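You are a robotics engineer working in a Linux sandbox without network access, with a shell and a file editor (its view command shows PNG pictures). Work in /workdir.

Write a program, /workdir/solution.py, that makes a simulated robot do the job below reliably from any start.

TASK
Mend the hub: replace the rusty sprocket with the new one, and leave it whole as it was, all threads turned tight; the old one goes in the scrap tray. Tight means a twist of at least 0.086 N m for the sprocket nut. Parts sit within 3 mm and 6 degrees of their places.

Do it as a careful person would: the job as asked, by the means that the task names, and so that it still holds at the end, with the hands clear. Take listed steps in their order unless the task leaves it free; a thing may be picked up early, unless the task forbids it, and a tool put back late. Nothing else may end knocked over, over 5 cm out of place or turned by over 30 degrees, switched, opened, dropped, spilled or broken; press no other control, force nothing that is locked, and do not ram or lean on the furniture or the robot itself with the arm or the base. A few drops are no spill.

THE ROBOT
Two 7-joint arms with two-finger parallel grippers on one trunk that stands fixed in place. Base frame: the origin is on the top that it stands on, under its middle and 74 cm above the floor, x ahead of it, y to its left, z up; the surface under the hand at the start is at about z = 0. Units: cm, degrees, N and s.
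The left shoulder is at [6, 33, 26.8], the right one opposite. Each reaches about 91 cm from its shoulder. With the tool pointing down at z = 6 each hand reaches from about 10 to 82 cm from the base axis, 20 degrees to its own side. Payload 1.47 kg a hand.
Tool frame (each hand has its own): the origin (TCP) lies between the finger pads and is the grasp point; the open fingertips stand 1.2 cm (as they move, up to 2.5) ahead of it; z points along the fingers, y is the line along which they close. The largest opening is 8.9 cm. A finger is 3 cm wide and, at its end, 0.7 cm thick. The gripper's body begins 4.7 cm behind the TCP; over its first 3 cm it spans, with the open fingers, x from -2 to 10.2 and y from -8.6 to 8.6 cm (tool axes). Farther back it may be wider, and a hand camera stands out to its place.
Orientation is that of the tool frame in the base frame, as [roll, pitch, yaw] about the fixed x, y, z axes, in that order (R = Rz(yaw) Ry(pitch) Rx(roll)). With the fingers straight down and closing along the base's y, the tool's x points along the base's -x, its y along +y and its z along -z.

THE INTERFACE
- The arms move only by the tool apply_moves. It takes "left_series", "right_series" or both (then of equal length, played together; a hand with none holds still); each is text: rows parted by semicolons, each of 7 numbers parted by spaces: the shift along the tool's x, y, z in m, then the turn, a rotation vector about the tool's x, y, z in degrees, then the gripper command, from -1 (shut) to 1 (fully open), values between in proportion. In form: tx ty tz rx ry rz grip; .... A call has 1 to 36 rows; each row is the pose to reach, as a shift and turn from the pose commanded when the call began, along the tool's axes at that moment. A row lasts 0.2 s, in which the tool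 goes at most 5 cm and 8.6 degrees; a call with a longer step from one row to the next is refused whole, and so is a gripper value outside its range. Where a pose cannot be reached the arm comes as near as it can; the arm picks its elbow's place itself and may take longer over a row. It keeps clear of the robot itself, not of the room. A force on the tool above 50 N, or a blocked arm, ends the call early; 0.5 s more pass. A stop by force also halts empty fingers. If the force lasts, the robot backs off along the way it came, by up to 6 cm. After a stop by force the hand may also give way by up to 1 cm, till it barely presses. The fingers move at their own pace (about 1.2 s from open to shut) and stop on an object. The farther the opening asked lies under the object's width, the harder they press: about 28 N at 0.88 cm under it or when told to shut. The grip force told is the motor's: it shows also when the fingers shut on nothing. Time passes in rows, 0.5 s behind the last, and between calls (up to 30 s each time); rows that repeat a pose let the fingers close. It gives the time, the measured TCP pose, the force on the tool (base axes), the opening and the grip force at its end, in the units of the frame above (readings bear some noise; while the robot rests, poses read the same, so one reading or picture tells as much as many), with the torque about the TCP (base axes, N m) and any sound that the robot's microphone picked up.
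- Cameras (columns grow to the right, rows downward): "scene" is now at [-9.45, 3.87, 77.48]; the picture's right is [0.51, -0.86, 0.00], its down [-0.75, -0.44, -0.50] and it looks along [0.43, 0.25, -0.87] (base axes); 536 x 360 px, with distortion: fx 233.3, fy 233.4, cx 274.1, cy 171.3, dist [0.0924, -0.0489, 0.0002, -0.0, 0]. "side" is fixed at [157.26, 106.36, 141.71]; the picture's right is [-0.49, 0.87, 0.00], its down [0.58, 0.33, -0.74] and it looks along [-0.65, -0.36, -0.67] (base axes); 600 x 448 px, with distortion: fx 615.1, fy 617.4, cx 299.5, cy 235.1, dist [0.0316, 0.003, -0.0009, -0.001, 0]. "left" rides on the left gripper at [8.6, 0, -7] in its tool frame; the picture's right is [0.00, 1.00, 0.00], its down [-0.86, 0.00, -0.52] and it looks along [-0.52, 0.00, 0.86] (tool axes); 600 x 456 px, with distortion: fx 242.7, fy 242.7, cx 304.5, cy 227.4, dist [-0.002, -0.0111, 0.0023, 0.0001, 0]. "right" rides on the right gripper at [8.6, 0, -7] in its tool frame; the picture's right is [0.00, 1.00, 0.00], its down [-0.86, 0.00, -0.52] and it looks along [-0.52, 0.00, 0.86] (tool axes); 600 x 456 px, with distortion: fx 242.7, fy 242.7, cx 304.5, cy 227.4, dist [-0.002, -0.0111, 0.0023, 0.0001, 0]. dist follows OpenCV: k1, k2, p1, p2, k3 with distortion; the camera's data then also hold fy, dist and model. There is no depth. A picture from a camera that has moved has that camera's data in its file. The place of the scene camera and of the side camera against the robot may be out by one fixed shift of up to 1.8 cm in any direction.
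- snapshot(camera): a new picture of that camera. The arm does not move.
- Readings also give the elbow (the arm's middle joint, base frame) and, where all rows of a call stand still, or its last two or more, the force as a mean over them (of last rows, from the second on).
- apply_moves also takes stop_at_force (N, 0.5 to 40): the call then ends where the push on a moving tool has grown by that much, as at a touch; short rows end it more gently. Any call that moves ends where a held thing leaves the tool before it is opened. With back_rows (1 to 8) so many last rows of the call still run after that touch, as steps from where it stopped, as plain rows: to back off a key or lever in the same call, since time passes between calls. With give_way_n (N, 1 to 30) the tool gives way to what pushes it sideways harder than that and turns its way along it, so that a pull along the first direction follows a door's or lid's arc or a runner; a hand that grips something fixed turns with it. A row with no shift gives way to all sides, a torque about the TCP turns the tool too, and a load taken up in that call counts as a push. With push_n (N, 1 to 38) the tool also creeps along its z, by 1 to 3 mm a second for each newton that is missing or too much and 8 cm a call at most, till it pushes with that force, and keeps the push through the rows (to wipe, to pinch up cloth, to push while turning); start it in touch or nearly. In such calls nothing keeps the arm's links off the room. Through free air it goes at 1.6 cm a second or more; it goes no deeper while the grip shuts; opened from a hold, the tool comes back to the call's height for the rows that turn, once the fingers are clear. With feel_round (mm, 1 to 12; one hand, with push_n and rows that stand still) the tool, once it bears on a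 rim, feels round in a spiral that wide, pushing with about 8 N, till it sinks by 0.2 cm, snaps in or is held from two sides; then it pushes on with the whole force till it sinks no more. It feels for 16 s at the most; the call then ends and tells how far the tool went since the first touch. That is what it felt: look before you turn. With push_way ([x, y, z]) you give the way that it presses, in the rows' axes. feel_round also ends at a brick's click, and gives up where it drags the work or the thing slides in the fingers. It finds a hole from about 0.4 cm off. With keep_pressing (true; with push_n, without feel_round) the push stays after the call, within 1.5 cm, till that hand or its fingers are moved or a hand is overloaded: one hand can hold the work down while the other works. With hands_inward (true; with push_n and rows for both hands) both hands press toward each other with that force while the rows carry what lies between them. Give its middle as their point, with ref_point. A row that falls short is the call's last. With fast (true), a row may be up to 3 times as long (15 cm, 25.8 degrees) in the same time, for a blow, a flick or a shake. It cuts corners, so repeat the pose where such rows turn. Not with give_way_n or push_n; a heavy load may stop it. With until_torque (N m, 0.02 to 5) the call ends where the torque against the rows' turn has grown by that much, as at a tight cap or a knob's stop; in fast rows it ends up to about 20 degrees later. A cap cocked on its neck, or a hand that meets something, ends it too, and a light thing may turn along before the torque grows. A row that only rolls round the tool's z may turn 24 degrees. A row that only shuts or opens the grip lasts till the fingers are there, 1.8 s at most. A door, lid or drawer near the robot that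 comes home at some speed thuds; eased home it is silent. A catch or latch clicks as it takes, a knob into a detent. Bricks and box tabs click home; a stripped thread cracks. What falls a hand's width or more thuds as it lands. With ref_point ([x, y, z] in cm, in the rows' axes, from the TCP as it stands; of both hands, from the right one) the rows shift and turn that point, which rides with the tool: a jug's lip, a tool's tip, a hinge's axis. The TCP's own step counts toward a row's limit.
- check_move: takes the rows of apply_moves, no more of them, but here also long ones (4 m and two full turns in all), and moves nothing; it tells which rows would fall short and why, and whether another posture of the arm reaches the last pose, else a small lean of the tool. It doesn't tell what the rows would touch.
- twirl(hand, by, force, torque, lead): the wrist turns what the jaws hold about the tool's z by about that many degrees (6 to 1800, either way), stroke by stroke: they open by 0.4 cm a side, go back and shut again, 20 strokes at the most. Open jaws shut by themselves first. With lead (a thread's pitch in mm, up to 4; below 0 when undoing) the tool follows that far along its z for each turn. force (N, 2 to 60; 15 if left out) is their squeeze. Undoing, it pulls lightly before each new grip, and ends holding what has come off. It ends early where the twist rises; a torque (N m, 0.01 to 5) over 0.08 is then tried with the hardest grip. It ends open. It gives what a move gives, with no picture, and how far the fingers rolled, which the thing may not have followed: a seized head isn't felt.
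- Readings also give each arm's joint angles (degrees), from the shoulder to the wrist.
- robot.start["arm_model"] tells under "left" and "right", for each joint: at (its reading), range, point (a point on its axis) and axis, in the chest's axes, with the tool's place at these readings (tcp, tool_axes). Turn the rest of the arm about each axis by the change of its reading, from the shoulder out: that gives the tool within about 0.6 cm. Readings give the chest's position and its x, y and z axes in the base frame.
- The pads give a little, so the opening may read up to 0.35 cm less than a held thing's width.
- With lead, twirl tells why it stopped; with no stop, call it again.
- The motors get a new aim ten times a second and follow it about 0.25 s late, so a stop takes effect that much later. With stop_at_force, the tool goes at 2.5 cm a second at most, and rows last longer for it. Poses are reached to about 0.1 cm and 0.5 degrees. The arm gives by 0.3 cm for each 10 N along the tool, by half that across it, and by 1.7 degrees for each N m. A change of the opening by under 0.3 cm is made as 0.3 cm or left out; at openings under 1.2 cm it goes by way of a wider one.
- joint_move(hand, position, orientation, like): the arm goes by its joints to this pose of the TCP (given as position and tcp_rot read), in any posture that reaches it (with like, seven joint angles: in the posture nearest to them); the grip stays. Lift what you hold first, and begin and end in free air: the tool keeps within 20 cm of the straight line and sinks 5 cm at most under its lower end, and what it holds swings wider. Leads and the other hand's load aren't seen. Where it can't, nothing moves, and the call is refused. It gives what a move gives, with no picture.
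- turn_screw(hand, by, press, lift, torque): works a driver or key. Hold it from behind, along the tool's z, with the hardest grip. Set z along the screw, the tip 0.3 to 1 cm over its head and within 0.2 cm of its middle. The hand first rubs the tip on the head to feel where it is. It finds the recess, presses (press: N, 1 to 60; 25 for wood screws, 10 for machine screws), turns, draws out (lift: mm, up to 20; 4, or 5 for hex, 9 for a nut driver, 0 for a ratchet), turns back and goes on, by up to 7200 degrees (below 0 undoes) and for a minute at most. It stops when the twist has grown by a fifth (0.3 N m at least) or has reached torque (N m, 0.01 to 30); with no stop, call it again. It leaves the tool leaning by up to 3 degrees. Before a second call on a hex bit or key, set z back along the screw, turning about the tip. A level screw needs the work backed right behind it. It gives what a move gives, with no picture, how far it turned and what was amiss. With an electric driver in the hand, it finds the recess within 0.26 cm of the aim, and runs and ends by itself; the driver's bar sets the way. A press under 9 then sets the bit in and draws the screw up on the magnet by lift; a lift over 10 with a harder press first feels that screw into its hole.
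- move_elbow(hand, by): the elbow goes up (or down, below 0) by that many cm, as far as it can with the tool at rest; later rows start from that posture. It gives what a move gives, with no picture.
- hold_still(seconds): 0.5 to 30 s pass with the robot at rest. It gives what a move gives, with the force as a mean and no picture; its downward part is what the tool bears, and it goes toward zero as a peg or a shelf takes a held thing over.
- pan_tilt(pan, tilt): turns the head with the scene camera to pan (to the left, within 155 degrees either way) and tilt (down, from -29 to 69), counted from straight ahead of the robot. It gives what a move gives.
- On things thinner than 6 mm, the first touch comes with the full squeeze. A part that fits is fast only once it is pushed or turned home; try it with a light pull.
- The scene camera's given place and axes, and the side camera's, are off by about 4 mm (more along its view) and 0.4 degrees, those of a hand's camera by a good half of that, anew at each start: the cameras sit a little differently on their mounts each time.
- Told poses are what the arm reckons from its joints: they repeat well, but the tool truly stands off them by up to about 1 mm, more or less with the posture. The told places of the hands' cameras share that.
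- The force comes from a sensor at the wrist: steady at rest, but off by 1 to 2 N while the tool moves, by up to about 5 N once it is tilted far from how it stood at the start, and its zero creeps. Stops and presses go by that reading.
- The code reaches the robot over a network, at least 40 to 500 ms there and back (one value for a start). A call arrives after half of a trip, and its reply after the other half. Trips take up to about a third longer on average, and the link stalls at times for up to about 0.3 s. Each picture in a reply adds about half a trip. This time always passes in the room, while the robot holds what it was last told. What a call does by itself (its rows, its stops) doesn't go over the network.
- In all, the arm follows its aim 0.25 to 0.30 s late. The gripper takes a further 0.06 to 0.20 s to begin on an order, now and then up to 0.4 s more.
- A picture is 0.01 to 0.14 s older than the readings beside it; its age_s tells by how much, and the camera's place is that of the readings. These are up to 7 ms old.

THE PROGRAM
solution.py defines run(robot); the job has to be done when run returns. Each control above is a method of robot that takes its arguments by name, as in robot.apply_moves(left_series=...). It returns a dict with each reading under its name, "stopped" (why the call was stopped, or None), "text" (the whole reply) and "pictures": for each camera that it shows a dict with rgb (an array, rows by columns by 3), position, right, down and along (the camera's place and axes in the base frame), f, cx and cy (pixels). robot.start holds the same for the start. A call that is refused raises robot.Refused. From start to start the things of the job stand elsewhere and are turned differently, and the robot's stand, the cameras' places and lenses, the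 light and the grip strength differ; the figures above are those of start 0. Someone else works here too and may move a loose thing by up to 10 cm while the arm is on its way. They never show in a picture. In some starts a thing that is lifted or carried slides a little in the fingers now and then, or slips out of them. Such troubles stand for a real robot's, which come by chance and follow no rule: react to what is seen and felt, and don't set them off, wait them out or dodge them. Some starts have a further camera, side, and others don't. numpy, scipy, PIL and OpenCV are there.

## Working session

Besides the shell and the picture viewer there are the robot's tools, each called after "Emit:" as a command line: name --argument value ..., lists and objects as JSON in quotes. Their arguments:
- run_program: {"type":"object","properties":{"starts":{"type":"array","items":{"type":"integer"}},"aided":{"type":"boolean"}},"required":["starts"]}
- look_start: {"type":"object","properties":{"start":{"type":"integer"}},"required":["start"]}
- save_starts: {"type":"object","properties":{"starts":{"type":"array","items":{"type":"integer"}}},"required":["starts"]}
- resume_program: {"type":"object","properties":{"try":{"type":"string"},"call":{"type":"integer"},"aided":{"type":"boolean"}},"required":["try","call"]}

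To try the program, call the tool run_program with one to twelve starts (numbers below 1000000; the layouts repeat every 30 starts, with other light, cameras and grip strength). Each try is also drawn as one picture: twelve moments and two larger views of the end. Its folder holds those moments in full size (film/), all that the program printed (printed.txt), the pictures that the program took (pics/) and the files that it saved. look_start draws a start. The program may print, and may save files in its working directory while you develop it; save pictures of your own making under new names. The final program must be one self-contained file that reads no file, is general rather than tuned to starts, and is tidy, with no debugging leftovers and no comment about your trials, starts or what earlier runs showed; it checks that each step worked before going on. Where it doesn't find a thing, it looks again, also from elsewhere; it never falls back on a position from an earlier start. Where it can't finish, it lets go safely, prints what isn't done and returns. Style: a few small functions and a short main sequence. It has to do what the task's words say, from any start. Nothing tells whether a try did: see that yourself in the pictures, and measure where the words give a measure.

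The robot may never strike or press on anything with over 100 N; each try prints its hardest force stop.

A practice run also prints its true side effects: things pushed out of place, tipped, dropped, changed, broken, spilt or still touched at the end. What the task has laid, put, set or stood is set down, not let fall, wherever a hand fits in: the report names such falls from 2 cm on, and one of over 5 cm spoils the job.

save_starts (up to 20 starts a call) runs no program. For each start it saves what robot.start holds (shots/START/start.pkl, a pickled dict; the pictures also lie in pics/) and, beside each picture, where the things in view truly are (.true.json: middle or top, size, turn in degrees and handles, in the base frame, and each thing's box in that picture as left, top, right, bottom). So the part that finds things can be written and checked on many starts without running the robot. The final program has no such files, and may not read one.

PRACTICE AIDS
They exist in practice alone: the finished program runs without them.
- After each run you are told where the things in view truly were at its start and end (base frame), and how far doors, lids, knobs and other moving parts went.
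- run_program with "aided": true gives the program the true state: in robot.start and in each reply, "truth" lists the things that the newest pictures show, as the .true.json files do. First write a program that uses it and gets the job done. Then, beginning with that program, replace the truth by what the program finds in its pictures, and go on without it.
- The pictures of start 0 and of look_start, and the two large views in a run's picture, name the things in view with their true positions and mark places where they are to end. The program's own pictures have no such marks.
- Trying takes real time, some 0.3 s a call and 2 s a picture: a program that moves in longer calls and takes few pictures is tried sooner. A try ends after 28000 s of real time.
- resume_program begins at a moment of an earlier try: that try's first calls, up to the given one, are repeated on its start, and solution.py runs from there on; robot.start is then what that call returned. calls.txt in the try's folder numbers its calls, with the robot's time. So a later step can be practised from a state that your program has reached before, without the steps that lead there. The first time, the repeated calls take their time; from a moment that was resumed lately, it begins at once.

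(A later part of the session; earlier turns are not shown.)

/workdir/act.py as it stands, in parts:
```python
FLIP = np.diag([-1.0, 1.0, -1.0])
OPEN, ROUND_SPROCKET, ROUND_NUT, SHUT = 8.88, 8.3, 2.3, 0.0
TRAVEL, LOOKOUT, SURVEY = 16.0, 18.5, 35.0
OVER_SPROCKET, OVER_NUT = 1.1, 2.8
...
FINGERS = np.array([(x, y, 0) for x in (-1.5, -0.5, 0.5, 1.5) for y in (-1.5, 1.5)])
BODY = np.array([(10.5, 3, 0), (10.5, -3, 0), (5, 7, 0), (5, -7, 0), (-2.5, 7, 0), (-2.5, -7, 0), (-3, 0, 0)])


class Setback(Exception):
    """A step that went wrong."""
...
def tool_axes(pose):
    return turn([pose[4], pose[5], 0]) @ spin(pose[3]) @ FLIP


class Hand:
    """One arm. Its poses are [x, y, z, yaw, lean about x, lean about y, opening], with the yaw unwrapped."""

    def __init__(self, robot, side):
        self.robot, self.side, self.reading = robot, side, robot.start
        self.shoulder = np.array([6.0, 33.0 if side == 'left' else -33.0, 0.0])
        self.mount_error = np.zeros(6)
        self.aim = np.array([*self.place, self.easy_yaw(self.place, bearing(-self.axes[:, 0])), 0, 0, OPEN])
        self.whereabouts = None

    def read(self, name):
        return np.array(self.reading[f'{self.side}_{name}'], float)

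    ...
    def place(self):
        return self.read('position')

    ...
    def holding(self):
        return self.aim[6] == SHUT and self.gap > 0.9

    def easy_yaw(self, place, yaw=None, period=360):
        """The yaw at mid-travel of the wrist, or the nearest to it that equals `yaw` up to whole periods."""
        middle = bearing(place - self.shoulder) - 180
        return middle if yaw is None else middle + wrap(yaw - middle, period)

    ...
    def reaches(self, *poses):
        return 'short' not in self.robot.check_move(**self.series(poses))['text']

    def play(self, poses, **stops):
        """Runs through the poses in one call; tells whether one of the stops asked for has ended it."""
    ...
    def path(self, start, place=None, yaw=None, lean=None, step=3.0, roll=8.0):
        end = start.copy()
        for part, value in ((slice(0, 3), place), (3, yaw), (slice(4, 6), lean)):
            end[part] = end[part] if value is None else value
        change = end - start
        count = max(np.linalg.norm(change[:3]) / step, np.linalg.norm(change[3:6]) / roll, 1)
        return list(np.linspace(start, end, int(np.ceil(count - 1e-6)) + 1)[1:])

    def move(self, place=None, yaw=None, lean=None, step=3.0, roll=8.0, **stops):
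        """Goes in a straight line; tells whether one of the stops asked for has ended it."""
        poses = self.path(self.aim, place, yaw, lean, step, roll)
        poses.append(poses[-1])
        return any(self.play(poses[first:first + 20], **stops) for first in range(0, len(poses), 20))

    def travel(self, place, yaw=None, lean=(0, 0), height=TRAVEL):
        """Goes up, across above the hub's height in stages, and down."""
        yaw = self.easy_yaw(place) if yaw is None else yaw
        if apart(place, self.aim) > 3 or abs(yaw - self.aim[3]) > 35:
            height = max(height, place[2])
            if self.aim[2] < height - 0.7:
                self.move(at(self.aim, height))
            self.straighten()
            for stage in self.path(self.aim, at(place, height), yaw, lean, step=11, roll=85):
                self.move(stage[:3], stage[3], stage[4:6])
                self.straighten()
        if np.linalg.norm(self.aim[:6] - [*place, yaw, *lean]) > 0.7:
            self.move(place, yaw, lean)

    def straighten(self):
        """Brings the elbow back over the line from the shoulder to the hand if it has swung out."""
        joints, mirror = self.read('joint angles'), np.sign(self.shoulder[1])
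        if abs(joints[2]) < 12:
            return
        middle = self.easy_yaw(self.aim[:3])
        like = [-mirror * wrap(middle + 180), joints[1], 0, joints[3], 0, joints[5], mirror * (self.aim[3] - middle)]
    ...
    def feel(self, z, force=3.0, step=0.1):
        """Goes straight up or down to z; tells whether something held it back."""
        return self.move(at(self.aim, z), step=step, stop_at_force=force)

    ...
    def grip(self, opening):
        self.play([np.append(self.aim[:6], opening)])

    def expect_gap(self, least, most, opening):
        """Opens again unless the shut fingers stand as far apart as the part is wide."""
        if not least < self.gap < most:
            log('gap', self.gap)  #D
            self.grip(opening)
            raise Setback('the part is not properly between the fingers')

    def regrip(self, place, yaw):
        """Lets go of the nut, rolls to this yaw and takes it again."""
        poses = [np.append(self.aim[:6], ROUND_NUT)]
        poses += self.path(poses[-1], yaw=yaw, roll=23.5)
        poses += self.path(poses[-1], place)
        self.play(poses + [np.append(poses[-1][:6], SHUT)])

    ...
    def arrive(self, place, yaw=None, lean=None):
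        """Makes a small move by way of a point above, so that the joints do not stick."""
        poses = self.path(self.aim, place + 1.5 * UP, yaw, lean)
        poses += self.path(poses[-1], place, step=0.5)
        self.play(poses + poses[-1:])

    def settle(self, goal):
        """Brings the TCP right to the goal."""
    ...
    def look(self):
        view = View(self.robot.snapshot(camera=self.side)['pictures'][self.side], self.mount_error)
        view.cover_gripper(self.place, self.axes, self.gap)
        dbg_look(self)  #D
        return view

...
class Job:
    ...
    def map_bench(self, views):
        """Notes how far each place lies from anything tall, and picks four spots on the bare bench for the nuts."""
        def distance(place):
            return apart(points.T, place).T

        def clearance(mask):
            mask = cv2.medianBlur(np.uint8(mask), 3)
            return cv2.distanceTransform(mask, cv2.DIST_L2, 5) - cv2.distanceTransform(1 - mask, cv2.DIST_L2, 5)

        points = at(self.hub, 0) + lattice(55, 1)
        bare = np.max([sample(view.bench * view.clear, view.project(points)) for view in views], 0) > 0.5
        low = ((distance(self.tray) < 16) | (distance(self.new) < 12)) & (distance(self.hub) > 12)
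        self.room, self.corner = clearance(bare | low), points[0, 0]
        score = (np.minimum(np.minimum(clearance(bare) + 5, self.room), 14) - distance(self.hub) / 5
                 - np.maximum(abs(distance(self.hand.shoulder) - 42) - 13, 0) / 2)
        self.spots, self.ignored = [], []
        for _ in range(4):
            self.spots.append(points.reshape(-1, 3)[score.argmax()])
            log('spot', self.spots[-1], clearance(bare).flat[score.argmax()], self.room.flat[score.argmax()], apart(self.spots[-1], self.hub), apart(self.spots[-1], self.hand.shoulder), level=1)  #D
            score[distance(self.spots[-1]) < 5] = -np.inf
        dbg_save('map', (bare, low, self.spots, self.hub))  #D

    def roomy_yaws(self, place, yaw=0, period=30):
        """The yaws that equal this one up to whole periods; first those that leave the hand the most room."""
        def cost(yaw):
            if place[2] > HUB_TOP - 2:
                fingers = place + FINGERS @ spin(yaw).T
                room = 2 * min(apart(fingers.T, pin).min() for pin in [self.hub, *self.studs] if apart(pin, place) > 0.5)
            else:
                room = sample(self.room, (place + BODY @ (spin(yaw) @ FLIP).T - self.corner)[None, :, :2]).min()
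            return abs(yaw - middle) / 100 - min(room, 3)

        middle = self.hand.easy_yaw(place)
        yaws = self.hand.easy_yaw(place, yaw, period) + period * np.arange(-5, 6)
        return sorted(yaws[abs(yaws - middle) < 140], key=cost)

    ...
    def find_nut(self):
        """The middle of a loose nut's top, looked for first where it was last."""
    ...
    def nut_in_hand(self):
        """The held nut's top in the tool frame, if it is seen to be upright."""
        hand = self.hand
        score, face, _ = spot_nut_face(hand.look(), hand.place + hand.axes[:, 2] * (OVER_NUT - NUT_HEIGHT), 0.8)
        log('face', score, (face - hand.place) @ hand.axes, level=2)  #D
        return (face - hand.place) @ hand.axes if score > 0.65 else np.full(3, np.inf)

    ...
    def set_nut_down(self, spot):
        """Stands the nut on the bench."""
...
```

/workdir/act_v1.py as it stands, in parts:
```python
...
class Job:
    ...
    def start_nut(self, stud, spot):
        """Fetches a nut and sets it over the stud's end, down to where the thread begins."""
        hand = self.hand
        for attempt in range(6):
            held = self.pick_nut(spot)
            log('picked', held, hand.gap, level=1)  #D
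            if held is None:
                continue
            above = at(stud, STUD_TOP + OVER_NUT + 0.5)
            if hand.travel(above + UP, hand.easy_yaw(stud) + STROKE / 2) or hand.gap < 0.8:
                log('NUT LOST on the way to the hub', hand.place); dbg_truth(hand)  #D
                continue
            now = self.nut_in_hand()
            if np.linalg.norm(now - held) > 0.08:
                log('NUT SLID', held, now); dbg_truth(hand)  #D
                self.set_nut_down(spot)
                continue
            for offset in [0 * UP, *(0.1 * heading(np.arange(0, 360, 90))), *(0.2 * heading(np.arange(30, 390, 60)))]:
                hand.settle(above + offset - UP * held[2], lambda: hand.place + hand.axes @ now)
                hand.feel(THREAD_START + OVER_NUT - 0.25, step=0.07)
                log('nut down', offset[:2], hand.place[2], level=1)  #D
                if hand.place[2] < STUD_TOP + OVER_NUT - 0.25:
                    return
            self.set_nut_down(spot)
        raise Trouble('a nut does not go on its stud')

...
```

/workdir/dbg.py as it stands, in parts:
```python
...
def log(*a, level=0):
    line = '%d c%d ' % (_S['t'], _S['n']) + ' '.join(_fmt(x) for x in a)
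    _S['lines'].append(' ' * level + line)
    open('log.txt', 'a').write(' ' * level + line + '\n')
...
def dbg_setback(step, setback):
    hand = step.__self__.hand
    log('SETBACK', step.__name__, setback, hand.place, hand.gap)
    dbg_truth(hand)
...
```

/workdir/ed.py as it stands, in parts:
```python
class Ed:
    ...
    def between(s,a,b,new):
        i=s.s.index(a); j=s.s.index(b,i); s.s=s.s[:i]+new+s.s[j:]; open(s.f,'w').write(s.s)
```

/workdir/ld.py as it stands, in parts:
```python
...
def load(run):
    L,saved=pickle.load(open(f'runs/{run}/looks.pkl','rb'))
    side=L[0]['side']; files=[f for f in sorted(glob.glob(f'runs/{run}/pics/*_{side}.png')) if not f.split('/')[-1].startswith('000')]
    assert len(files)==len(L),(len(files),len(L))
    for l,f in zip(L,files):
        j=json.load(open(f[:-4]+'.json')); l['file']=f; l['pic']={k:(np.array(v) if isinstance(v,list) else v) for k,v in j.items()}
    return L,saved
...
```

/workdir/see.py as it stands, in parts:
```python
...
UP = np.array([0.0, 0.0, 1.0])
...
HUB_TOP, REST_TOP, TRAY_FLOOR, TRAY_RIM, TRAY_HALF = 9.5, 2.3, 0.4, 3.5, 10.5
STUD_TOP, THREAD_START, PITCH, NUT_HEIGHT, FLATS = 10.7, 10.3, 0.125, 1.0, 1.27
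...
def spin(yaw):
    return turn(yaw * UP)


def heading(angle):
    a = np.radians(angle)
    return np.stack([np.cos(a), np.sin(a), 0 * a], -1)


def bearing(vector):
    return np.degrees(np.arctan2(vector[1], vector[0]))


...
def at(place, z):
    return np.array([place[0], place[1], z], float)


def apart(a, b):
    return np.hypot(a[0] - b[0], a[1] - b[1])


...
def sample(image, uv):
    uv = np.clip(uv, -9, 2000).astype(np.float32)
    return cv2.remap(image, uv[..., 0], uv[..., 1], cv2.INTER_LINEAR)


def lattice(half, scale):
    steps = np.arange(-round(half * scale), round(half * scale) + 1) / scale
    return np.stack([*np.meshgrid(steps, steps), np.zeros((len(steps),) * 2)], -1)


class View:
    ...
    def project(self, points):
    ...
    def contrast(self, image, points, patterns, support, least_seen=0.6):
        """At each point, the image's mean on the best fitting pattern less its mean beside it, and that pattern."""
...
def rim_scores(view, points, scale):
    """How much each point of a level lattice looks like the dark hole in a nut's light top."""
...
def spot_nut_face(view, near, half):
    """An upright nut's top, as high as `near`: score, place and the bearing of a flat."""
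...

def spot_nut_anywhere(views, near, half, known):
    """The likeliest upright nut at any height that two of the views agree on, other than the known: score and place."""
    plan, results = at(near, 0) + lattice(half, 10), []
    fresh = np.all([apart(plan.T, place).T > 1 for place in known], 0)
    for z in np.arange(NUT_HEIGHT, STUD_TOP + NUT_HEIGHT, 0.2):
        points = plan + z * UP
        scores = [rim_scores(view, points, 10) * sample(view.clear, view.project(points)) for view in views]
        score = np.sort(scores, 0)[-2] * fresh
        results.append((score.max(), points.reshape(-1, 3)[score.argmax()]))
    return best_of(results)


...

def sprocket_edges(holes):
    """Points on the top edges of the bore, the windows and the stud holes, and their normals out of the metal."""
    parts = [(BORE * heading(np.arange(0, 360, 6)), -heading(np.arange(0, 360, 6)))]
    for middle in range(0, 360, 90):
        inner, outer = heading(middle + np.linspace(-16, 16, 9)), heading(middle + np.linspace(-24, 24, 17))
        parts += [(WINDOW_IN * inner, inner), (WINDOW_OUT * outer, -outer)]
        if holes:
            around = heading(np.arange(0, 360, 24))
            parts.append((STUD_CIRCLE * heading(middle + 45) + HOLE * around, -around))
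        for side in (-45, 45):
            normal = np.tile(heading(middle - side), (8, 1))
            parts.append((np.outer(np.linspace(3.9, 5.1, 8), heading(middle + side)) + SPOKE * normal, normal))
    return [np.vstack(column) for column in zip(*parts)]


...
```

```bash
cd /workdir && sed -n 331,760p act.py; cat dbg.py build.py ed.py ld.py ex11.py
```

```text
        """Grips the nut across two flats, within 30 degrees of this yaw; gives the place that centres the fingers."""
        hand, gaps = self.hand, {}
        for yaw in near_yaw + wrap(hand.aim[3] + np.array([0, 30, 15, -15]) - near_yaw, 60):
            hand.regrip(place, yaw)
            gaps[yaw] = hand.gap
            if hand.gap < FLATS:
                break
        else:
            hand.regrip(place, min(gaps, key=gaps.get))
        if len(gaps) > 1: log('flats', list(gaps.values()), level=1)  #D
        hand.expect_gap(0.9, 1.8, ROUND_NUT)
        return hand.centred(place)

    def on_thread(self):
        """Pulls lightly at the held nut."""
        return self.hand.feel(self.hand.aim[2] + 0.7, force=4, step=0.07)

    def undo_nut(self, stud):
        hand = self.hand
        first = hand.easy_yaw(stud) - STROKE / 2
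        place = self.reach_nut(stud, first + wrap(self.hub_yaw + 30 - first, 60))
        for stroke in range(16):
            place = self.take_flats(place, first)
            place = at(place, min(place[2] + PITCH * STROKE / 360, THREAD_START + OVER_NUT))
            hand.move(place, hand.aim[3] + STROKE, roll=23.5)
            place = hand.centred(place)
            log('undo', stroke, hand.gap, hand.read('contact_force'), place - stud, level=2)  #D
            if stroke >= 7 and not self.on_thread():
                log('off after', stroke + 1, hand.gap, hand.read('contact_force'), hand.read('joint angles').round(), level=1)  #D
                return
        raise Setback('a nut does not come off')

    def find_nut(self):
        """The middle of a loose nut's top, looked for first where it was last."""
        hand = self.hand
        for near in (hand.whereabouts, self.hub, *self.spots, self.tray, self.new):
            views = []
            for roll in (0, 120, -120):
                hand.travel(at(near, TRAVEL), hand.easy_yaw(near) + roll)
                views.append(hand.look())
                specks = [speck for speck in spot_specks(views[-1], near, 12)
                          if all(apart(speck, other) > 1.5 for other in self.ignored)]
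                if specks:
                    return at(min(specks, key=lambda speck: apart(speck, near)), NUT_HEIGHT)
            score, face = spot_nut_anywhere(views, near, 12, self.ignored)
            log('ANYWHERE', score, face)  #D
            if score > 0.5:
                return face
        raise Setback('a nut is nowhere in sight')

    def nut_in_hand(self):
        """The held nut's top in the tool frame, if it is seen to be upright."""
        hand = self.hand
        score, face, _ = spot_nut_face(hand.look(), hand.place + hand.axes[:, 2] * (OVER_NUT - NUT_HEIGHT), 0.8)
        log('face', score, (face - hand.place) @ hand.axes, level=2)  #D
        return (face - hand.place) @ hand.axes if score > 0.65 else np.full(3, np.inf)

    def pick_nut(self):
        """Finds a loose nut and takes it by its flats."""
        hand = self.hand
        hand.grip(ROUND_NUT)
        face = self.find_nut()
        hand.travel(face + (OVER_NUT + 1) * UP, self.roomy_yaws(face)[0])
        score, face, flat = spot_nut_face(hand.look(), face, 1.5)
        log('nut', score, face, flat, level=1)  #D
        if score < 0.75:
            raise Setback('no nut stands where one was seen')
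        grasp = face + (OVER_NUT - NUT_HEIGHT) * UP
        hand.travel(grasp + 2 * UP, self.roomy_yaws(face, flat + 90, 60)[0])
        hand.settle(grasp + UP)
        if hand.feel(grasp[2], force=4, step=0.25) and hand.place[2] > grasp[2] + 0.4:
            raise Setback('the fingers do not go round a loose nut')
        hand.grip(SHUT)
        hand.expect_gap(0.9, FLATS + 0.1, ROUND_NUT)
        hand.move(hand.aim[:3] + UP)

    def set_nut_down(self, spot):
        """Stands the nut on the bench."""
        hand = self.hand
        if not hand.holding:
            self.pick_nut()
        hand.travel(at(spot, OVER_NUT + 1), self.roomy_yaws(spot, hand.aim[3], 60)[0])
        if not hand.feel(OVER_NUT - 0.6):
            raise Setback('the nut does not meet the bench')
        log('set down at', hand.place, self.nut_in_hand(), level=1)  #D
        hand.grip(ROUND_NUT)
        hand.move(at(hand.aim, 8))

    def take_nuts_off(self):
        self.ignored = list(self.studs)
        for stud, spot in zip(self.studs, self.spots):
            with contextlib.suppress(Slip):
                self.undo_nut(stud)
            self.ignored.pop(0)
            insist(self.set_nut_down, spot)
            self.ignored.append(spot)

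    def start_nut(self, stud, spot):
        """Fetches a nut, sets it over the stud's end and turns it till the thread holds it."""
        hand = self.hand
        if hand.holding:
            self.set_nut_down(spot)
        self.pick_nut()
        held = self.nut_in_hand()
        above = at(stud, STUD_TOP + OVER_NUT + 0.5)
        hand.travel(above + UP, hand.easy_yaw(stud) + STROKE / 2)
        if not np.linalg.norm(self.nut_in_hand() - held) < 0.25:
            raise Setback('the nut has slid in the fingers')
        for offset in [0 * UP, *(0.09 * heading(np.arange(0, 720, 144))), *(0.18 * heading(np.arange(0, 1440, 160)))]:
            hand.settle(above + offset - hand.axes[:, 0] * held[0])
            hand.feel(THREAD_START + OVER_NUT - 0.25, step=0.07)
            log('nut down', offset[:2], hand.place[2], hand.read('contact_force'), level=1)  #D
            if hand.place[2] < STUD_TOP + OVER_NUT - 0.25:
                break
        else:
            raise Setback('the nut does not go over its stud')
        place = at(stud, hand.aim[2] - 0.08)
        for stroke in range(4):
            place = self.turn_nut_on(place, regrip=stroke > 0)[0]
            if stroke and self.on_thread():
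                return place
            if stroke:
                hand.feel(place[2] - 0.1, step=0.07)
        raise Setback('the nut does not catch its thread')

    def turn_nut_on(self, place, regrip=True):
        """One stroke down the thread; gives the place for the next, and whether the nut has come to bear."""
        hand = self.hand
        if regrip:
            place = self.take_flats(place, hand.easy_yaw(place) + STROKE / 2)
        place = at(place, max(place[2] - PITCH * STROKE / 360, HUB_TOP + OVER_NUT))
        start = hand.aim[3]  #D
        bears = hand.move(place, hand.aim[3] - STROKE, roll=23.5, until_torque=0.1)
        log('on', hand.gap, hand.read('contact_force'), hand.read('moment')[2], place, start - hand.aim[3], bears, level=2)  #D
        return hand.centred(place), bears

    def run_nut_down(self, place):
        """Turns the started nut till it bears on the sprocket; gives the yaw of its flats."""
        for stroke in range(14):
            place, bears = self.turn_nut_on(place)
            if bears and stroke > 4:
                log('snug', stroke, self.hand.read('joint angles').round(), level=1)  #D
                self.hand.grip(ROUND_NUT)
                return self.hand.aim[3]
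        raise Setback('a nut does not run down')

    def put_nuts_on(self):
        self.ignored, self.flats = [], []
        for stud, spot in zip(self.studs, self.spots):
            self.hand.whereabouts = spot
            self.flats.append(self.run_nut_down(insist(self.start_nut, stud, spot, tries=8)))
            self.ignored.append(stud)

    def tighten(self, stud, flat):
        """Turns the nut on, a little at a time, till it bears the twist asked for with some to spare."""
        hand = self.hand
        place = self.reach_nut(stud, hand.easy_yaw(stud, flat, 60))
        zero = hand.twist()
        self.take_flats(place, hand.aim[3])
        seen = []  #D
        for _ in range(20):
            hand.move(yaw=hand.aim[3] - 2)
            seen.append((round(hand.read('moment')[2] - zero, 2), hand.gap))  #D
            if hand.read('moment')[2] - zero > 1.5 * TIGHT and hand.twist() - zero > 1.4 * TIGHT:
                log('tight', zero, np.array(seen).T)  #D
                return hand.grip(ROUND_NUT)
        log('NOT tight', np.array(seen).T)  #D
        hand.grip(ROUND_NUT)
        raise Setback('a nut does not get tight')

    def tighten_nuts(self):
        for stud, flat in zip(self.studs, self.flats):
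            insist(self.tighten, stud, flat, tries=3)

    def locate_sprocket(self, rusty, near, half, lean=(0, 0)):
        """A sprocket's top as seen from where the hand stands: place and axes, or None."""
        view = self.hand.look()
        level = [(near[2], lean)] + [(z, (0, 0)) for z in (PLATE, REST_TOP, STUD_TOP)]
        tipped = [(z + 7.6 * np.sin(np.radians(tilt)), tilt * heading(way)[:2])
                  for z, tilt in ((PLATE, 25), (PLATE, 50), (HUB_TOP - 1, 25)) for way in np.arange(0.0, 360, 45)]
        for planes in (level, tipped):
            guesses = [spot_sprocket(view, rusty, at(near, z), half, lean) for z, lean in planes]
            for score, place, axes in sorted(guesses, key=lambda guess: -guess[0])[:3]:
                share, place, axes, _ = fit_sprocket([view], rusty, place, axes)
                log('locate', score, share, place, tilt_of(axes), level=2)  #D
                if score > 0.25 and share > 0.6:
                    return place, axes if tilt_of(axes) > 2.5 else spin(bearing(axes[:, 0]))
        return None

    def find_sprocket(self, rusty):
        """Looks for a sprocket, first where it was last."""
        hand = self.hand
        for near in (hand.whereabouts, self.hub):
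            for roll in (0, 120, -120):
                hand.travel(at(near, LOOKOUT + 3), hand.easy_yaw(near) + roll)
                found = self.locate_sprocket(rusty, at(near, min(near[2], HUB_TOP)), 18)
                if found:
                    return found
        raise Setback('a sprocket is nowhere in sight')

    def sprocket_grasp(self, place, axes):
        """The pose with the fingers in two opposite windows, square to the sprocket if the arm can do that."""
        lean, normal = lean_of(axes), axes[:, 2]
        yaws = self.roomy_yaws(place, bearing((turn([*-lean, 0]) @ axes)[:, 0]), 90)
        yaws.sort(key=lambda yaw: heading(yaw) @ normal < -0.05)
        inward = -heading(bearing(place - self.hand.shoulder))
        for spare, pitch, yaw in itertools.product((2.5, 0), (0, 6, -6, 12, -12), yaws):
            pose = np.array([*place, yaw, *lean + pitch * heading(yaw + 90)[:2], ROUND_SPROCKET])
            pose[:3] -= normal * PLATE / 2 + tool_axes(pose)[:, 2] * (OVER_SPROCKET + PLATE / 2 + 0.026 * abs(pitch))
            above = np.append(at(place, LOOKOUT), pose[3:])
            if self.hand.reaches((self.hand.aim + above) / 2, above, np.append(pose[:3] + spare * inward, pose[3:])):
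                log('grasp', spare, pitch, pose, level=1)  #D
                return pose
        raise Setback('a sprocket is out of reach')

    def pick_sprocket(self, rusty):
        """Finds a sprocket, takes it by two opposite windows and lifts it free."""
        hand = self.hand
        hand.grip(ROUND_SPROCKET)
        place, axes = self.find_sprocket(rusty)
        grasp = self.sprocket_grasp(place, axes)
        hand.travel(grasp[:3] + 2.5 * axes[:, 2], grasp[3], grasp[4:6], LOOKOUT)
        found = self.locate_sprocket(rusty, place, 4, lean_of(axes))
        if not found or apart(found[0], place) > 1.5:
            raise Setback('the sprocket is not where it was seen')
        grasp[:3] += found[0] - place
        grasp[3] += wrap(bearing((axes.T @ found[1])[:, 0]), 90)
        hand.move(yaw=grasp[3])
        hand.settle(grasp[:3] + 1.5 * axes[:, 2])
        hand.move(grasp[:3], step=0.25, stop_at_force=5)
        if np.linalg.norm(hand.place - grasp[:3]) > 0.35:
            raise Setback('the fingers do not go into the windows')
        hand.grip(SHUT)
        log('gripped', hand.gap, hand.read('contact_force'), level=1)  #D
        hand.expect_gap(6.8, 8, ROUND_SPROCKET)
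        if hand.ease(2.4) < 1.9:
            self.let_sprocket_go(2.4)
            raise Setback('the sprocket sticks')

    def let_sprocket_go(self, depth):
        """Lowers the sprocket till it rests, opens the fingers and rises."""
        hand = self.hand
        hand.feel(hand.aim[2] - depth, force=7, step=0.2)
        log('let go at', hand.place, hand.read('contact_force'), level=1)  #D
        hand.grip(ROUND_SPROCKET)
        hand.move(at(hand.aim, LOOKOUT))

    def carry_to_tray(self):
        """Brings the held sprocket over the middle of the tray, wherever that stands now."""
        hand = self.hand
        for z in (11, 11, 24, 11):
            hand.travel(at(self.tray, z), self.roomy_yaws(self.tray, hand.aim[3], 90)[0], height=LOOKOUT)
            view = hand.look()
            view.cover(hand.place + hand.axes[:, 2] * 1.4 + 8 * heading(np.arange(0, 360, 15)))
            score, tray, _ = spot_tray(view, self.tray, 13, 0.08)
            log('tray', score, tray, T('scrap'), level=1)  #D
            if score > 0.5:
                self.tray = tray
                if apart(tray, hand.place) < 2.5:
                    return hand.move(at(tray, 8))
        raise Setback('the scrap tray is not in sight')

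    def scrap_sprocket(self):
        if not self.hand.holding:
            self.pick_sprocket(True)
        self.carry_to_tray()
        self.let_sprocket_go(6.3)
        found = self.locate_sprocket(True, at(self.tray, TRAY_FLOOR + PLATE), 8)
        log('old', found and found[0], T('rusty'))  #D
        if not found or tilt_of(found[1]) > 5 or apart(found[0], self.tray) > 4:
            raise Setback('the rusty sprocket does not lie in the tray')

    def line_up_sprocket(self, goal):
        """Brings the held sprocket level to the goal, with its holes over the studs."""
        hand = self.hand
        for _ in range(6):
            view, guess = hand.look(), hand.place + hand.axes[:, 2] * OVER_SPROCKET
            for pitch in (0, 10, -10, 20, -20):
                share, place, axes, _ = fit_sprocket([view], False, guess, hand.axes @ turn([0, pitch, 0]) @ FLIP)
                if share > 0.6:
                    break
            else:
                self.let_sprocket_go(LOOKOUT - HUB_TOP)
                raise Setback('the sprocket has slid in the fingers')
            lean, twist = -lean_of(axes), wrap(self.hub_yaw - bearing(axes[:, 0]), 90)
            log('level', share, goal - place, lean, twist, (place - hand.place) @ hand.axes, level=2)  #D
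            if apart(goal, place) < 0.035 and abs(goal[2] - place[2]) < 0.15 and abs(twist) < 0.3 and np.hypot(*lean) < 0.8:
                return
            shift = goal + turn([*lean, twist]) @ (hand.place - place) - hand.place
            hand.arrive(hand.aim[:3] + shift * (1 if np.hypot(*shift[:2]) > 0.15 else [0.6, 0.6, 1]), hand.aim[3] + twist, hand.aim[4:6] + lean)

    def mount_sprocket(self):
        hand = self.hand
        if not hand.holding:
            self.pick_sprocket(False)
        above = at(self.hub, STUD_TOP + PLATE + 0.45)
        hand.travel(at(self.hub, TRAVEL), hand.easy_yaw(self.hub, self.hub_yaw, 90), height=LOOKOUT)
        for offset in [0 * UP, 0 * UP, *(0.07 * heading(np.arange(0, 360, 90)))]:
            self.line_up_sprocket(above + offset)
            depth = hand.ease(-2.7)
            log('new down by', depth, offset[:2])  #D
            if depth > 0.9:
                break
            hand.move(hand.aim[:3] + depth * UP)
        self.let_sprocket_go(2)
        found = self.locate_sprocket(False, self.hub, 3)
        log('new', found and (found[0] - self.hub, tilt_of(found[1])), T('new'))  #D
        if not found or tilt_of(found[1]) > 2 or np.linalg.norm(found[0] - self.hub) > 0.3:
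            raise Setback('the new sprocket does not sit on the hub')

    def scrap_old_sprocket(self):
        self.hand.whereabouts = self.hub
        insist(self.scrap_sprocket)

    def fit_new_sprocket(self):
        self.hand.whereabouts = self.new
        insist(self.mount_sprocket)


def run(robot):
    job = Job(robot)
    steps = [job.find_hub, job.survey, job.take_nuts_off, job.scrap_old_sprocket,
             job.fit_new_sprocket, job.put_nuts_on, job.tighten_nuts]
    try:
        while steps:
            steps[0]()
            steps.pop(0)
        print('The hub is mended.')
    except Setback as setback:
        dbg_setback(steps[0], setback)  #D
        print(f'Stopped, as {setback}. Not done:', ', '.join(step.__name__.replace('_', ' ') for step in steps))
    if job.hand:
        job.hand.withdraw()


import pickle, time, traceback
np.set_printoptions(precision=2, suppress=True, linewidth=220)
_S = dict(t=0, n=0, truth={}, all=[], looks=[], lines=[], saved={}, off=0)
def _fmt(v):
    if isinstance(v, (float, np.floating)): return '%.2f' % v
    if isinstance(v, np.ndarray): return '[' + ' '.join(_fmt(float(x)) for x in v.ravel()).replace('.00 ', ' ') + ']'
    if isinstance(v, (tuple, list)): return '(' + ' '.join(_fmt(x) for x in v) + ')'
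    return str(v)
def log(*a, level=0):
    line = '%d c%d ' % (_S['t'], _S['n']) + ' '.join(_fmt(x) for x in a)
    _S['lines'].append(' ' * level + line)
    open('log.txt', 'a').write(' ' * level + line + '\n')
def T(name):
    return [(t.get('centre') or t.get('top'), t['yaw'], t.get('tilt')) for k, t in _S['truth'].items() if k.startswith(name)][:1]
def dbg_setback(step, setback):
    hand = step.__self__.hand
    log('SETBACK', step.__name__, setback, hand.place, hand.gap)
    dbg_truth(hand)
def dbg_truth(hand):
    r = hand.robot.snapshot(camera=hand.side); dbg_look(hand); r2 = hand.robot.snapshot(camera='scene')
    things = {str(t.get('centre')): t for t in r.get('truth', []) + r2.get('truth', [])}.values()
    log('   T', '; '.join('%s %s %s' % (t['name'].replace('sprocket', '').strip(), _fmt(np.array(t['centre'])), t['tilt']) for t in things if 'sprocket' in t['name'] and 'rest' not in t['name']))
def dbg_look(hand):
    _S['looks'].append(dict(n=_S['n'], side=hand.side, tcp=hand.place, R=hand.axes, gap=hand.gap, err=hand.mount_error.copy(), truth=_S['all'], who=[f.name for f in traceback.extract_stack()[-5:-1]]))
def dbg_save(k, v): _S['saved'][k] = v
def dbg_play(hand, end, options):
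    e = np.linalg.norm(hand.place - end[:3]); w = abs(wrap(hand.yaw - end[3])); stop = hand.reading['stopped']
    if stop: log('stopped' if options and 'asked' in stop else 'STOP', stop[:75], hand.place, hand.read('joint angles').round(), level=3 if options else 0)
    if e > 0.45 or w > 2: log('OFF AIM', hand.place, end, hand.yaw, hand.read('joint angles').round())
class _Robot:
    def __init__(s, r): s.r = r; s.start = r.start; s.Refused = r.Refused; s.note(r.start)
    def note(s, r):
        _S['t'] = r.get('t', _S['t'])
        if 'truth' in r and r.get('pictures'):
            _S['all'] = r['truth']
            for t in r['truth']:
                o = _S['truth'].get(t['name'])
                if o and t['name'] in ('scrap tray', 'sprocket rest', 'leaflet') and apart(o['centre'], t['centre']) > 0.3: log('MOVED', t['name'], o['centre'], t['centre'])
                _S['truth'][t['name']] = t
        return r
    def __getattr__(s, name):
        def f(**kw):
            _S['n'] += 1
            return s.note(getattr(s.r, name)(**kw))
        return f
_run = run
def run(robot):
    t0 = time.time()
    try: _run(_Robot(robot))
    except Exception: print(traceback.format_exc()[-700:])
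    finally:
        print('t', int(_S['t']), 'real', int(time.time() - t0))
        pickle.dump((_S['looks'], _S['saved']), open('looks.pkl', 'wb'))
import sys,re
src='import contextlib\nimport itertools\n\n'+open('see.py').read()+open('act.py').read()
if len(sys.argv)>1: src=''.join(l for l in src.splitlines(True) if not l.rstrip().endswith('#D'))
else: src+=open('dbg.py').read()
open('solution.py','w').write(src); compile(src,'solution.py','exec'); print(len(src.splitlines()),'lines')
class Ed:
    def __init__(s,f): s.f=f; s.s=open(f).read()
    def __call__(s,a,b):
        assert s.s.count(a)==1,(s.s.count(a),a); s.s=s.s.replace(a,b); open(s.f,'w').write(s.s)
    def between(s,a,b,new):
        i=s.s.index(a); j=s.s.index(b,i); s.s=s.s[:i]+new+s.s[j:]; open(s.f,'w').write(s.s)
import pickle,glob,json,cv2,numpy as np
def load(run):
    L,saved=pickle.load(open(f'runs/{run}/looks.pkl','rb'))
    side=L[0]['side']; files=[f for f in sorted(glob.glob(f'runs/{run}/pics/*_{side}.png')) if not f.split('/')[-1].startswith('000')]
    assert len(files)==len(L),(len(files),len(L))
    for l,f in zip(L,files):
        j=json.load(open(f[:-4]+'.json')); l['file']=f; l['pic']={k:(np.array(v) if isinstance(v,list) else v) for k,v in j.items()}
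    return L,saved
def pic(l):
    p=dict(l['pic']); p['rgb']=cv2.imread(l['file'])[...,::-1].copy(); return p


def nuts_now(hand):
    out = {}
    for cam in (hand.side, 'scene'):
        r = hand.robot.snapshot(camera=cam)
        if cam == hand.side: dbg_look(hand)
        for t in r.get('truth', []):
            if t['name'] == 'sprocket nut': out[str(t['centre'])] = t
    return list(out.values())

def _run(robot):
    job = Job(robot); job.find_hub(); job.survey(); hand = job.hand
    rng = np.random.default_rng(int(abs(job.new[0] * 1000 + job.tray[1] * 77)))
    job.ignored = list(job.studs); k = 0; res = []
    while _S['t'] < 1150:
        if not hand.holding:
            if k == 4: break
            job.undo_nut(job.studs[k]); job.ignored.pop(0); k += 1
        stud, spot = job.studs[rng.integers(4)], job.spots[rng.integers(4)]
        u = (spot - at(stud, 0)) / apart(spot, stud); d = rng.uniform(-1, 14) if rng.random() < 0.85 else rng.uniform(14, 22)
        P = at(stud, TRAVEL) + d * u; way = rng.choice([-1, 1]); step = rng.choice([3.0, 1.0])
        try:
            hand.travel(P - way * u * 3 * step, hand.easy_yaw(P) + rng.uniform(-90, 90))
            poses = hand.path(hand.aim, P + way * u * 2 * step, hand.aim[3] + 20, step=step)
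            for p in poses[2:]: p[6] = ROUND_NUT
            hand.play(poses + poses[-1:])
        except Slip: pass
        except Setback as s: log('XX', s); break
        near = hand.place; hand.grip(ROUND_NUT)
        loose = [t for t in nuts_now(hand) if all(np.linalg.norm(np.array(t['centre'])[:2] - o[:2]) > 0.3 for o in job.ignored)]
        t = min(loose, key=lambda t: apart(t['centre'], near)) if loose else None
        info = t and (np.array(t['centre']), t['tilt'], apart(t['centre'], job.hub), apart(t['centre'], near))
        log('DROP', info, 'stud', min(apart(t['centre'], s) for s in job.studs) if t else None)
        t0 = _S['t']; ok = False
        for n in range(2):
            hand.whereabouts = near
            try: job.pick_nut(); ok = True; break
            except Setback as s:
                log('SETBACK', s, hand.place)
                if 'nowhere' in str(s): break
        log('RESULT', ok, n, _S['t'] - t0, hand.gap)
        if not ok:
            hand.grip(ROUND_NUT); hand.move(at(hand.aim, TRAVEL))
            job.ignored += [np.array(t['centre']) for t in nuts_now(hand) if t['centre'][2] < 9.9 or min(apart(t['centre'], s) for s in job.studs) > 0.3]
        else:
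            try: job.nut_in_hand()
            except Setback: pass
    hand.withdraw()
```

```bash
cd /workdir && cp act.py act_v2.py && cp see.py see_v2.py && grep -h " spot " runs/016*/log.txt 2>/dev/null | awk '{print $(NF-3), $(NF-2), $(NF-1), $NF}' | sort -n -k2 | head -8; ls runs | tail -30 | tr '\n' ' '; python -c "
import pickle
s=pickle.load(open('shots/0/start.pkl','rb'))
m=s['arm_model']['left']
print(m.keys() if isinstance(m,dict) else len(m))
js=m['joints'] if isinstance(m,dict) else m
print([j['range'] for j in js])"; grep -l "slipped" runs/*/log.txt runs/*/printed.txt | tr '\n' ' '
```

```text
4.20 9.20 17.69 46.03
5.00 9.80 20.88 41.29
5.39 10.00 21.00 45.40
5.00 10.19 20.88 45.25
10.59 10.79 21.59 36.63
6.59 11.00 22.02 45.37
6.39 11.20 22.09 56.35
7.00 11.20 19.80 30.57
010_start6 011_start0 012_start0 013_start0 014_start0 014_start15 014_start2 014_start6 015_start15 015_start6 016_start0 016_start11 016_start12 016_start13 016_start15 016_start17 016_start2 016_start22 016_start27 016_start4 016_start5 016_start6 017_start0 017_start11 017_start13 017_start2 017_start22 017_start27 017_start5 017_start6 dict_keys(['at', 'range', 'point', 'axis', 'slides', 'tcp', 'tool_axes'])
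runs/016_start4/log.txt runs/016_start4/printed.txt Traceback (most recent call last):
  File "<string>", line 6, in <module>
    js=m['joints'] if isinstance(m,dict) else m
       ~^^^^^^^^^^
KeyError: 'joints'
```

```bash
cd /workdir && python -c "
import pickle
s=pickle.load(open('shots/0/start.pkl','rb'))
m=s['arm_model']['left']
print(m['range'], m['at'])"; grep -B8 -A8 "slipped" runs/016_start4/log.txt | cut -c1-200; grep -l "left the tool" runs/*/*.txt | tr '\n' ' '; tail -3 runs/016_start4/calls.txt | cut -c1-200
```

```text
[[-175.0, 175.0], [-116.0, 118.0], [-175.0, 175.0], [-3.0, 181.0], [-175.0, 175.0], [-95.0, 178.0], [-175.0, 175.0]] [-43.92, -22.61, 9.73, 125.02, 3.82, 77.31, 144.28]
  122 c47 undo 6 1.21 [0 0.10 0.10] [-0 -0.03 3.38]
  130 c49 undo 7 1.21 [-0.20 -0.10 0.30] [-0 -0.03 3.47]
   132 c50 stopped stopped in row 3 (right hand): the force on the tool changed by as much as  [30.88 -28.31 12.88] [37 -41 -28 166 -23 54 -76.00]
  140 c52 undo 8 1.21 [0 0.30 -0.10] [-0 -0.03 3.55]
   142 c53 stopped stopped in row 4 (right hand): the force on the tool changed by as much as  [30.88 -28.32 12.97] [36 -42 -28 166 -23 54 -76.00]
  150 c55 undo 9 1.21 [0 0.30 -0.20] [-0 -0.03 3.60]
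 153 c56 off after 10 1.21 [0 -0.10 -0.20] [37 -43 -28 165 -22 56 -76.00]
158 c58 STOP stopped in row 13 (right hand): the held thing left the tool; the commanded [51.24 -33.56 15.93] [26 2 -27 127 1 52 -8.00]
159 c59 SETBACK set_nut_down the held part has slipped out [51.26 -33.56 15.94] 0.00
159 c61    T new [45.20 -52 2.00] 0; nut [35.30 -32.80 10.00] 0; nut [48.50 -32.80 0.50] 0; nut [26.30 -32.80 10.00] 0; nut [30.80 -37.30 10.00] 0; rusty [30.80 -32.80 9.20] 0
  165 c65 straighten [26 2 -27 127 1 52 -1.00] [26 2 -27 127 1 52 -1.00] [0.05 -0.01 0.04]
 167 c67 nut 0.99 [48.52 -32.74 1.00] 50.15
   171 c69 settle [0.01 0 -0.02]
   185 c76 stopped stopped in row 13 (right hand): the force on the tool changed by as much as [55.86 -34.69 2.79] [18 25 -20 122 14 35 -32.00]
  185 c77 face 0.99 [-0.07 -0.03 1.80]
 185 c77 set down at [55.86 -34.69 2.79] [-0.07 -0.03 1.80]
  197 c83 straighten [1 -42 -10 164 -8 59 103.00] [-9 -42 -0 164 -0 58 96.00] [0.01 0 0.03]
runs/014_start15/log.txt runs/014_start2/log.txt runs/014_start2/printed.txt runs/016_start4/log.txt runs/017_start22/log.txt 567 1339.5 s hold_still
568 1341.0 s apply_moves
569 1343.7 s apply_moves
```

```bash
cd /workdir && cat > /tmp/e1.py <<'EOF'
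from ed import Ed
rep=Ed('act.py')
rep("OPEN, ROUND_SPROCKET, ROUND_NUT, SHUT = 8.88, 8.3, 2.3, 0.0","OPEN, ROUND_SPROCKET, WIDE, ROUND_NUT, SHUT = 8.88, 8.3, 4.0, 2.3, 0.0")
rep("""(-2.5, -7, 0), (-3, 0, 0)])
""","""(-2.5, -7, 0), (-3, 0, 0)])
LEANING = np.vstack([BODY, (-10, 6, 0), (-10, -6, 0), (-18, 0, 0)])
""")
rep("""class Hand:
""","""def pitched(place, yaw, pitch, grasp):
    \"\"\"The pose that is pitched about the closing line, camera up, with this point of the tool at the place.\"\"\"
    pose = np.array([*place, yaw, *pitch * heading(yaw + 90)[:2], WIDE])
    pose[:3] -= tool_axes(pose) @ grasp
    return pose


class Hand:
""".replace(", grasp):", "):").replace("with this point of the tool at the place","with the fingertips at the place").replace("@ grasp","@ [0.3, 0, 2.2]"))
rep("self.gap > 0.9","self.gap > 0.6")
rep("""        if np.linalg.norm(self.aim[:6] - [*place, yaw, *lean]) > 0.7:
            self.move(place, yaw, lean)
""","""        if np.linalg.norm(self.aim[:6] - [*place, yaw, *lean]) > 0.7:
            self.creep(self.path(self.aim, place, yaw, lean))

    def creep(self, poses):
        \"\"\"Runs through the poses slowly, and backs off if it touches anything.\"\"\"
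        if self.play(poses + poses[-1:], stop_at_force=12):
            self.move(self.aim[:3] + 2 * UP)
            raise Setback('the hand has touched something')
""")
rep("""    def regrip(self, place, yaw):
        \"\"\"Lets go of the nut, rolls to this yaw and takes it again.\"\"\"
        poses = [np.append(self.aim[:6], ROUND_NUT)]""","""    def regrip(self, place, yaw, opening=ROUND_NUT):
        \"\"\"Lets go of the nut, rolls to this yaw and takes it again.\"\"\"
        poses = [np.append(self.aim[:6], opening)]""")
rep("""        poses += self.path(poses[-1], place, step=0.5)
        self.play(poses + poses[-1:])
""","""        self.creep(poses + self.path(poses[-1], place, step=0.5))
""")
rep("""        low = ((distance(self.tray) < 16) | (distance(self.new) < 12)) & (distance(self.hub) > 12)
""","""        low = ((distance(self.tray) < 16) | (distance(self.new) < 12) | (distance(self.hub) < 15)) & (distance(self.hub) > 8)
""")
rep("def roomy_yaws(self, place, yaw=0, period=30):","def roomy_yaws(self, place, yaw=0, period=30, outline=BODY):")
rep("(place + BODY @ (spin(yaw)","(place + outline @ (spin(yaw)")
rep.between("    def find_nut(self):","    def nut_in_hand(self):",'''    def loose_nuts(self):
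        """Looks round, first where the nut was last, and gives one place after another where its top may be."""
        hand, known = self.hand, list(self.ignored)
        for near, z, half in ((hand.whereabouts, TRAVEL, 12), (self.hub, TRAVEL, 12), (hand.whereabouts, SURVEY, 35), (self.hub, SURVEY, 45)):
            views = []
            for roll in (0, 120, -120):
                hand.travel(at(near, z), hand.easy_yaw(near) + roll)
                views.append(hand.look())
                faces = spot_specks(views[-1], near, half)
                if len(views) == 3 and z == TRAVEL:
                    faces += spot_standing_nuts(views, near, half)
                for face in faces:
                    if all(apart(face, other) > 1.2 for other in known):
                        known.append(face)
                        log('candidate', face, z, roll, level=1)  #D
                        yield face

''')
rep.between("    def pick_nut(self):","    def set_nut_down(self, spot):",'''    def touch_down(self, place, yaw, pitch):
        """Lowers the pitched fingers till they, or the nut in them, meet the ground at this place."""
        pose = pitched(at(place, place[2] + 2.5), yaw, pitch)
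        self.hand.travel(pose[:3], yaw, pose[4:6])
        self.hand.feel(pose[2] - 3, step=0.2)

    def take_nut(self, face):
        """Lifts the nut that lies here; tells whether it is held upright and squarely by its flats."""
        hand, square = self.hand, False
        if face[2] < HUB_TOP - 2 and apart(face, self.hub) < 14:
            hand.grip(WIDE)
            self.touch_down(face - UP, self.roomy_yaws(face, bearing(self.hub - face))[0], -20)
        else:
            hand.grip(ROUND_NUT)
            hand.travel(face + (OVER_NUT + 1) * UP, self.roomy_yaws(face)[0])
            score, top, flat = spot_nut_face(hand.look(), face, 1.5)
            log('nut', score, top, flat, level=1)  #D
            if score > 0.75:
                grasp = top + (OVER_NUT - NUT_HEIGHT) * UP
                hand.travel(grasp + 2 * UP, self.roomy_yaws(top, flat + 90, 60)[0])
                hand.settle(grasp + UP)
                hand.feel(grasp[2], force=4, step=0.25)
                square = hand.place[2] < OVER_NUT + 0.25
            else:
                hand.grip(WIDE)
                self.touch_down(face - UP, hand.aim[3], 0)
        hand.grip(SHUT)
        log('taken', hand.gap, hand.place, square, level=1)  #D
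        hand.expect_gap(0.7, 2.1, WIDE)
        if hand.feel(hand.aim[2] + 1.5, force=6, step=0.25):
            hand.grip(WIDE)
            raise Setback('what the fingers hold is not loose')
        return square and FLATS - 0.15 < hand.gap < FLATS + 0.1

    def right_nut(self, spot):
        """Sets a badly held nut down, and tips it over till it stands on its flange."""
        hand = self.hand
        hand.travel(at(spot, TRAVEL))
        yaws = self.roomy_yaws(spot, outline=LEANING)
        yaw = next((yaw for yaw in yaws if hand.reaches(*(pitched(spot, yaw, pitch) for pitch in (0, -20, 45)))), yaws[0])
        self.touch_down(spot, hand.aim[3], 0)
        for roll in range(-80, 100, 20):
            hand.regrip(at(spot, OVER_NUT), hand.easy_yaw(spot) + roll, WIDE)
            log('scan', roll, hand.gap, level=2)  #D
            if hand.gap < FLATS:
                hand.move(yaw=hand.easy_yaw(spot, yaw + 90, 180))
                break
        for _ in range(3):
            hand.grip(WIDE)
            hand.move(at(hand.aim, 5))
            self.touch_down(spot, yaw, -20)
            hand.grip(SHUT)
            log('tip', hand.gap, hand.place, yaw - hand.easy_yaw(spot), level=1)  #D
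            if hand.gap < 1.55:
                break
            hand.move(at(hand.aim, 5))
            self.touch_down(spot, yaw, 45)
            log('tipped', hand.place, hand.read('joint angles').round(), level=1)  #D
        hand.grip(WIDE)
        hand.move(at(hand.aim, 8))

    def pick_nut(self, spot):
        """Finds a loose nut and takes it by its flats; one that lies badly is first set right at the spot."""
        for face in self.loose_nuts():
            try:
                if self.take_nut(face):
                    return
            except Slip:
                raise
            except Setback as setback:  #D
                dbg_setback(self.pick_nut, setback)  #D
                continue  #D
            except Setback:
                continue
            self.right_nut(spot)
            raise Setback('the nut had to be set right')
        raise Setback('no loose nut is in sight')

''')
rep("""        if not hand.holding:
            self.pick_nut()
        hand.travel(at(spot, OVER_NUT + 1)""","""        if not hand.holding:
            self.pick_nut(spot)
        hand.travel(at(spot, OVER_NUT + 1)""")
rep("""        self.pick_nut()
        held =""","""        self.pick_nut(spot)
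        held =""")
rep=Ed('see.py')
rep.between("def spot_nut_anywhere(","def sprocket_edges(",'''def summits(score, least):
    """The indices of the local maxima over this score, the highest first."""
    rows, columns = np.nonzero((score == cv2.dilate(score, np.ones((13, 13)))) & (score > least))
    return sorted(zip(rows, columns), key=lambda index: -score[index])


def spot_standing_nuts(views, near, half):
    """The tops of upright nuts at any height that two of the views agree on."""
    heights = np.arange(NUT_HEIGHT, STUD_TOP + NUT_HEIGHT, 0.2)
    plan = at(near, 0) + lattice(half, 10)
    scores = np.array([np.sort([rim_scores(view, plan + z * UP, 10) * sample(view.clear, view.project(plan + z * UP))
                                for view in views], 0)[-2] for z in heights])
    return [at(plan[index], heights[scores.argmax(0)[index]]) for index in summits(scores.max(0), 0.78)]


def spot_specks(view, near, half):
    """The tops of nut-sized things that lie on the bare bench, the nearest first."""
    points, r = at(near, 0.5) + lattice(half + 2, 5), np.linalg.norm(lattice(2.2, 5), axis=-1)
    ring = np.float32(abs(r - 1.8) < 0.4)
    score = view.contrast(1 - view.bench, points, [1.0 * (r < 0.9)], (r < 0.9) + ring, 0.8)[0]
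    around = cv2.filter2D(sample(view.bench, view.project(points)), -1, ring / ring.sum())
    specks = [at(points[index], NUT_HEIGHT) for index in summits(score * (around > 0.7), 0.2)]
    return sorted(specks, key=lambda speck: apart(speck, near))


''')
EOF
python /tmp/e1.py && python build.py && grep -n "def pitched" -A6 act.py; cat v4.py | head -40
```

```text
1062 lines
37:def pitched(place, yaw, pitch):
38-    """The pose that is pitched about the closing line, camera up, with the fingertips at the place."""
39-    pose = np.array([*place, yaw, *pitch * heading(yaw + 90)[:2], WIDE])
40-    pose[:3] -= tool_axes(pose) @ [0.3, 0, 2.2]
41-    return pose
42-
43-
from ld import *
import see
tiles=[];cases=[]
for s in (0,2,5,6,22,11,13):
    L,_=load(f'017_start{s}'); seen=set()
    for l in L:
        for t in l['truth']:
            c=np.array(t['centre']) if t['name']=='sprocket nut' else None
            if c is None or t['tilt']<30 or np.linalg.norm(c-l['tcp'])>(7 if c[2]<2 else 9): continue
            key=tuple(c.round(0))
            if key in seen: continue
            seen.add(key); v=see.View(pic(l),l['err']); u=v.project(c[None])[0].astype(int)
            im=cv2.copyMakeBorder(cv2.imread(l['file']),60,60,60,60,cv2.BORDER_CONSTANT)[u[1]+20:u[1]+100,u[0]+20:u[0]+100]
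            b=cv2.copyMakeBorder((v.bench*255).astype(np.uint8),60,60,60,60,cv2.BORDER_CONSTANT)[u[1]+20:u[1]+100,u[0]+20:u[0]+100]
            if im.shape[:2]!=(80,80): continue
            im=cv2.resize(im,None,fx=2.5,fy=2.5,interpolation=cv2.INTER_CUBIC); cv2.putText(im,f"{s} {t['tilt']} z{c[2]}",(2,14),0,0.5,(0,255,255))
            tiles.append(np.vstack([im,cv2.resize(b,None,fx=2.5,fy=2.5)[...,None].repeat(3,2)[40:160]])); print(s,l['n'],t)  if len(tiles)<2 else 0
tiles=(tiles+[tiles[0]*0]*16)[:14]
cv2.imwrite('pics/m.png',np.vstack([np.hstack(tiles[:7]),np.hstack(tiles[7:])]))
```

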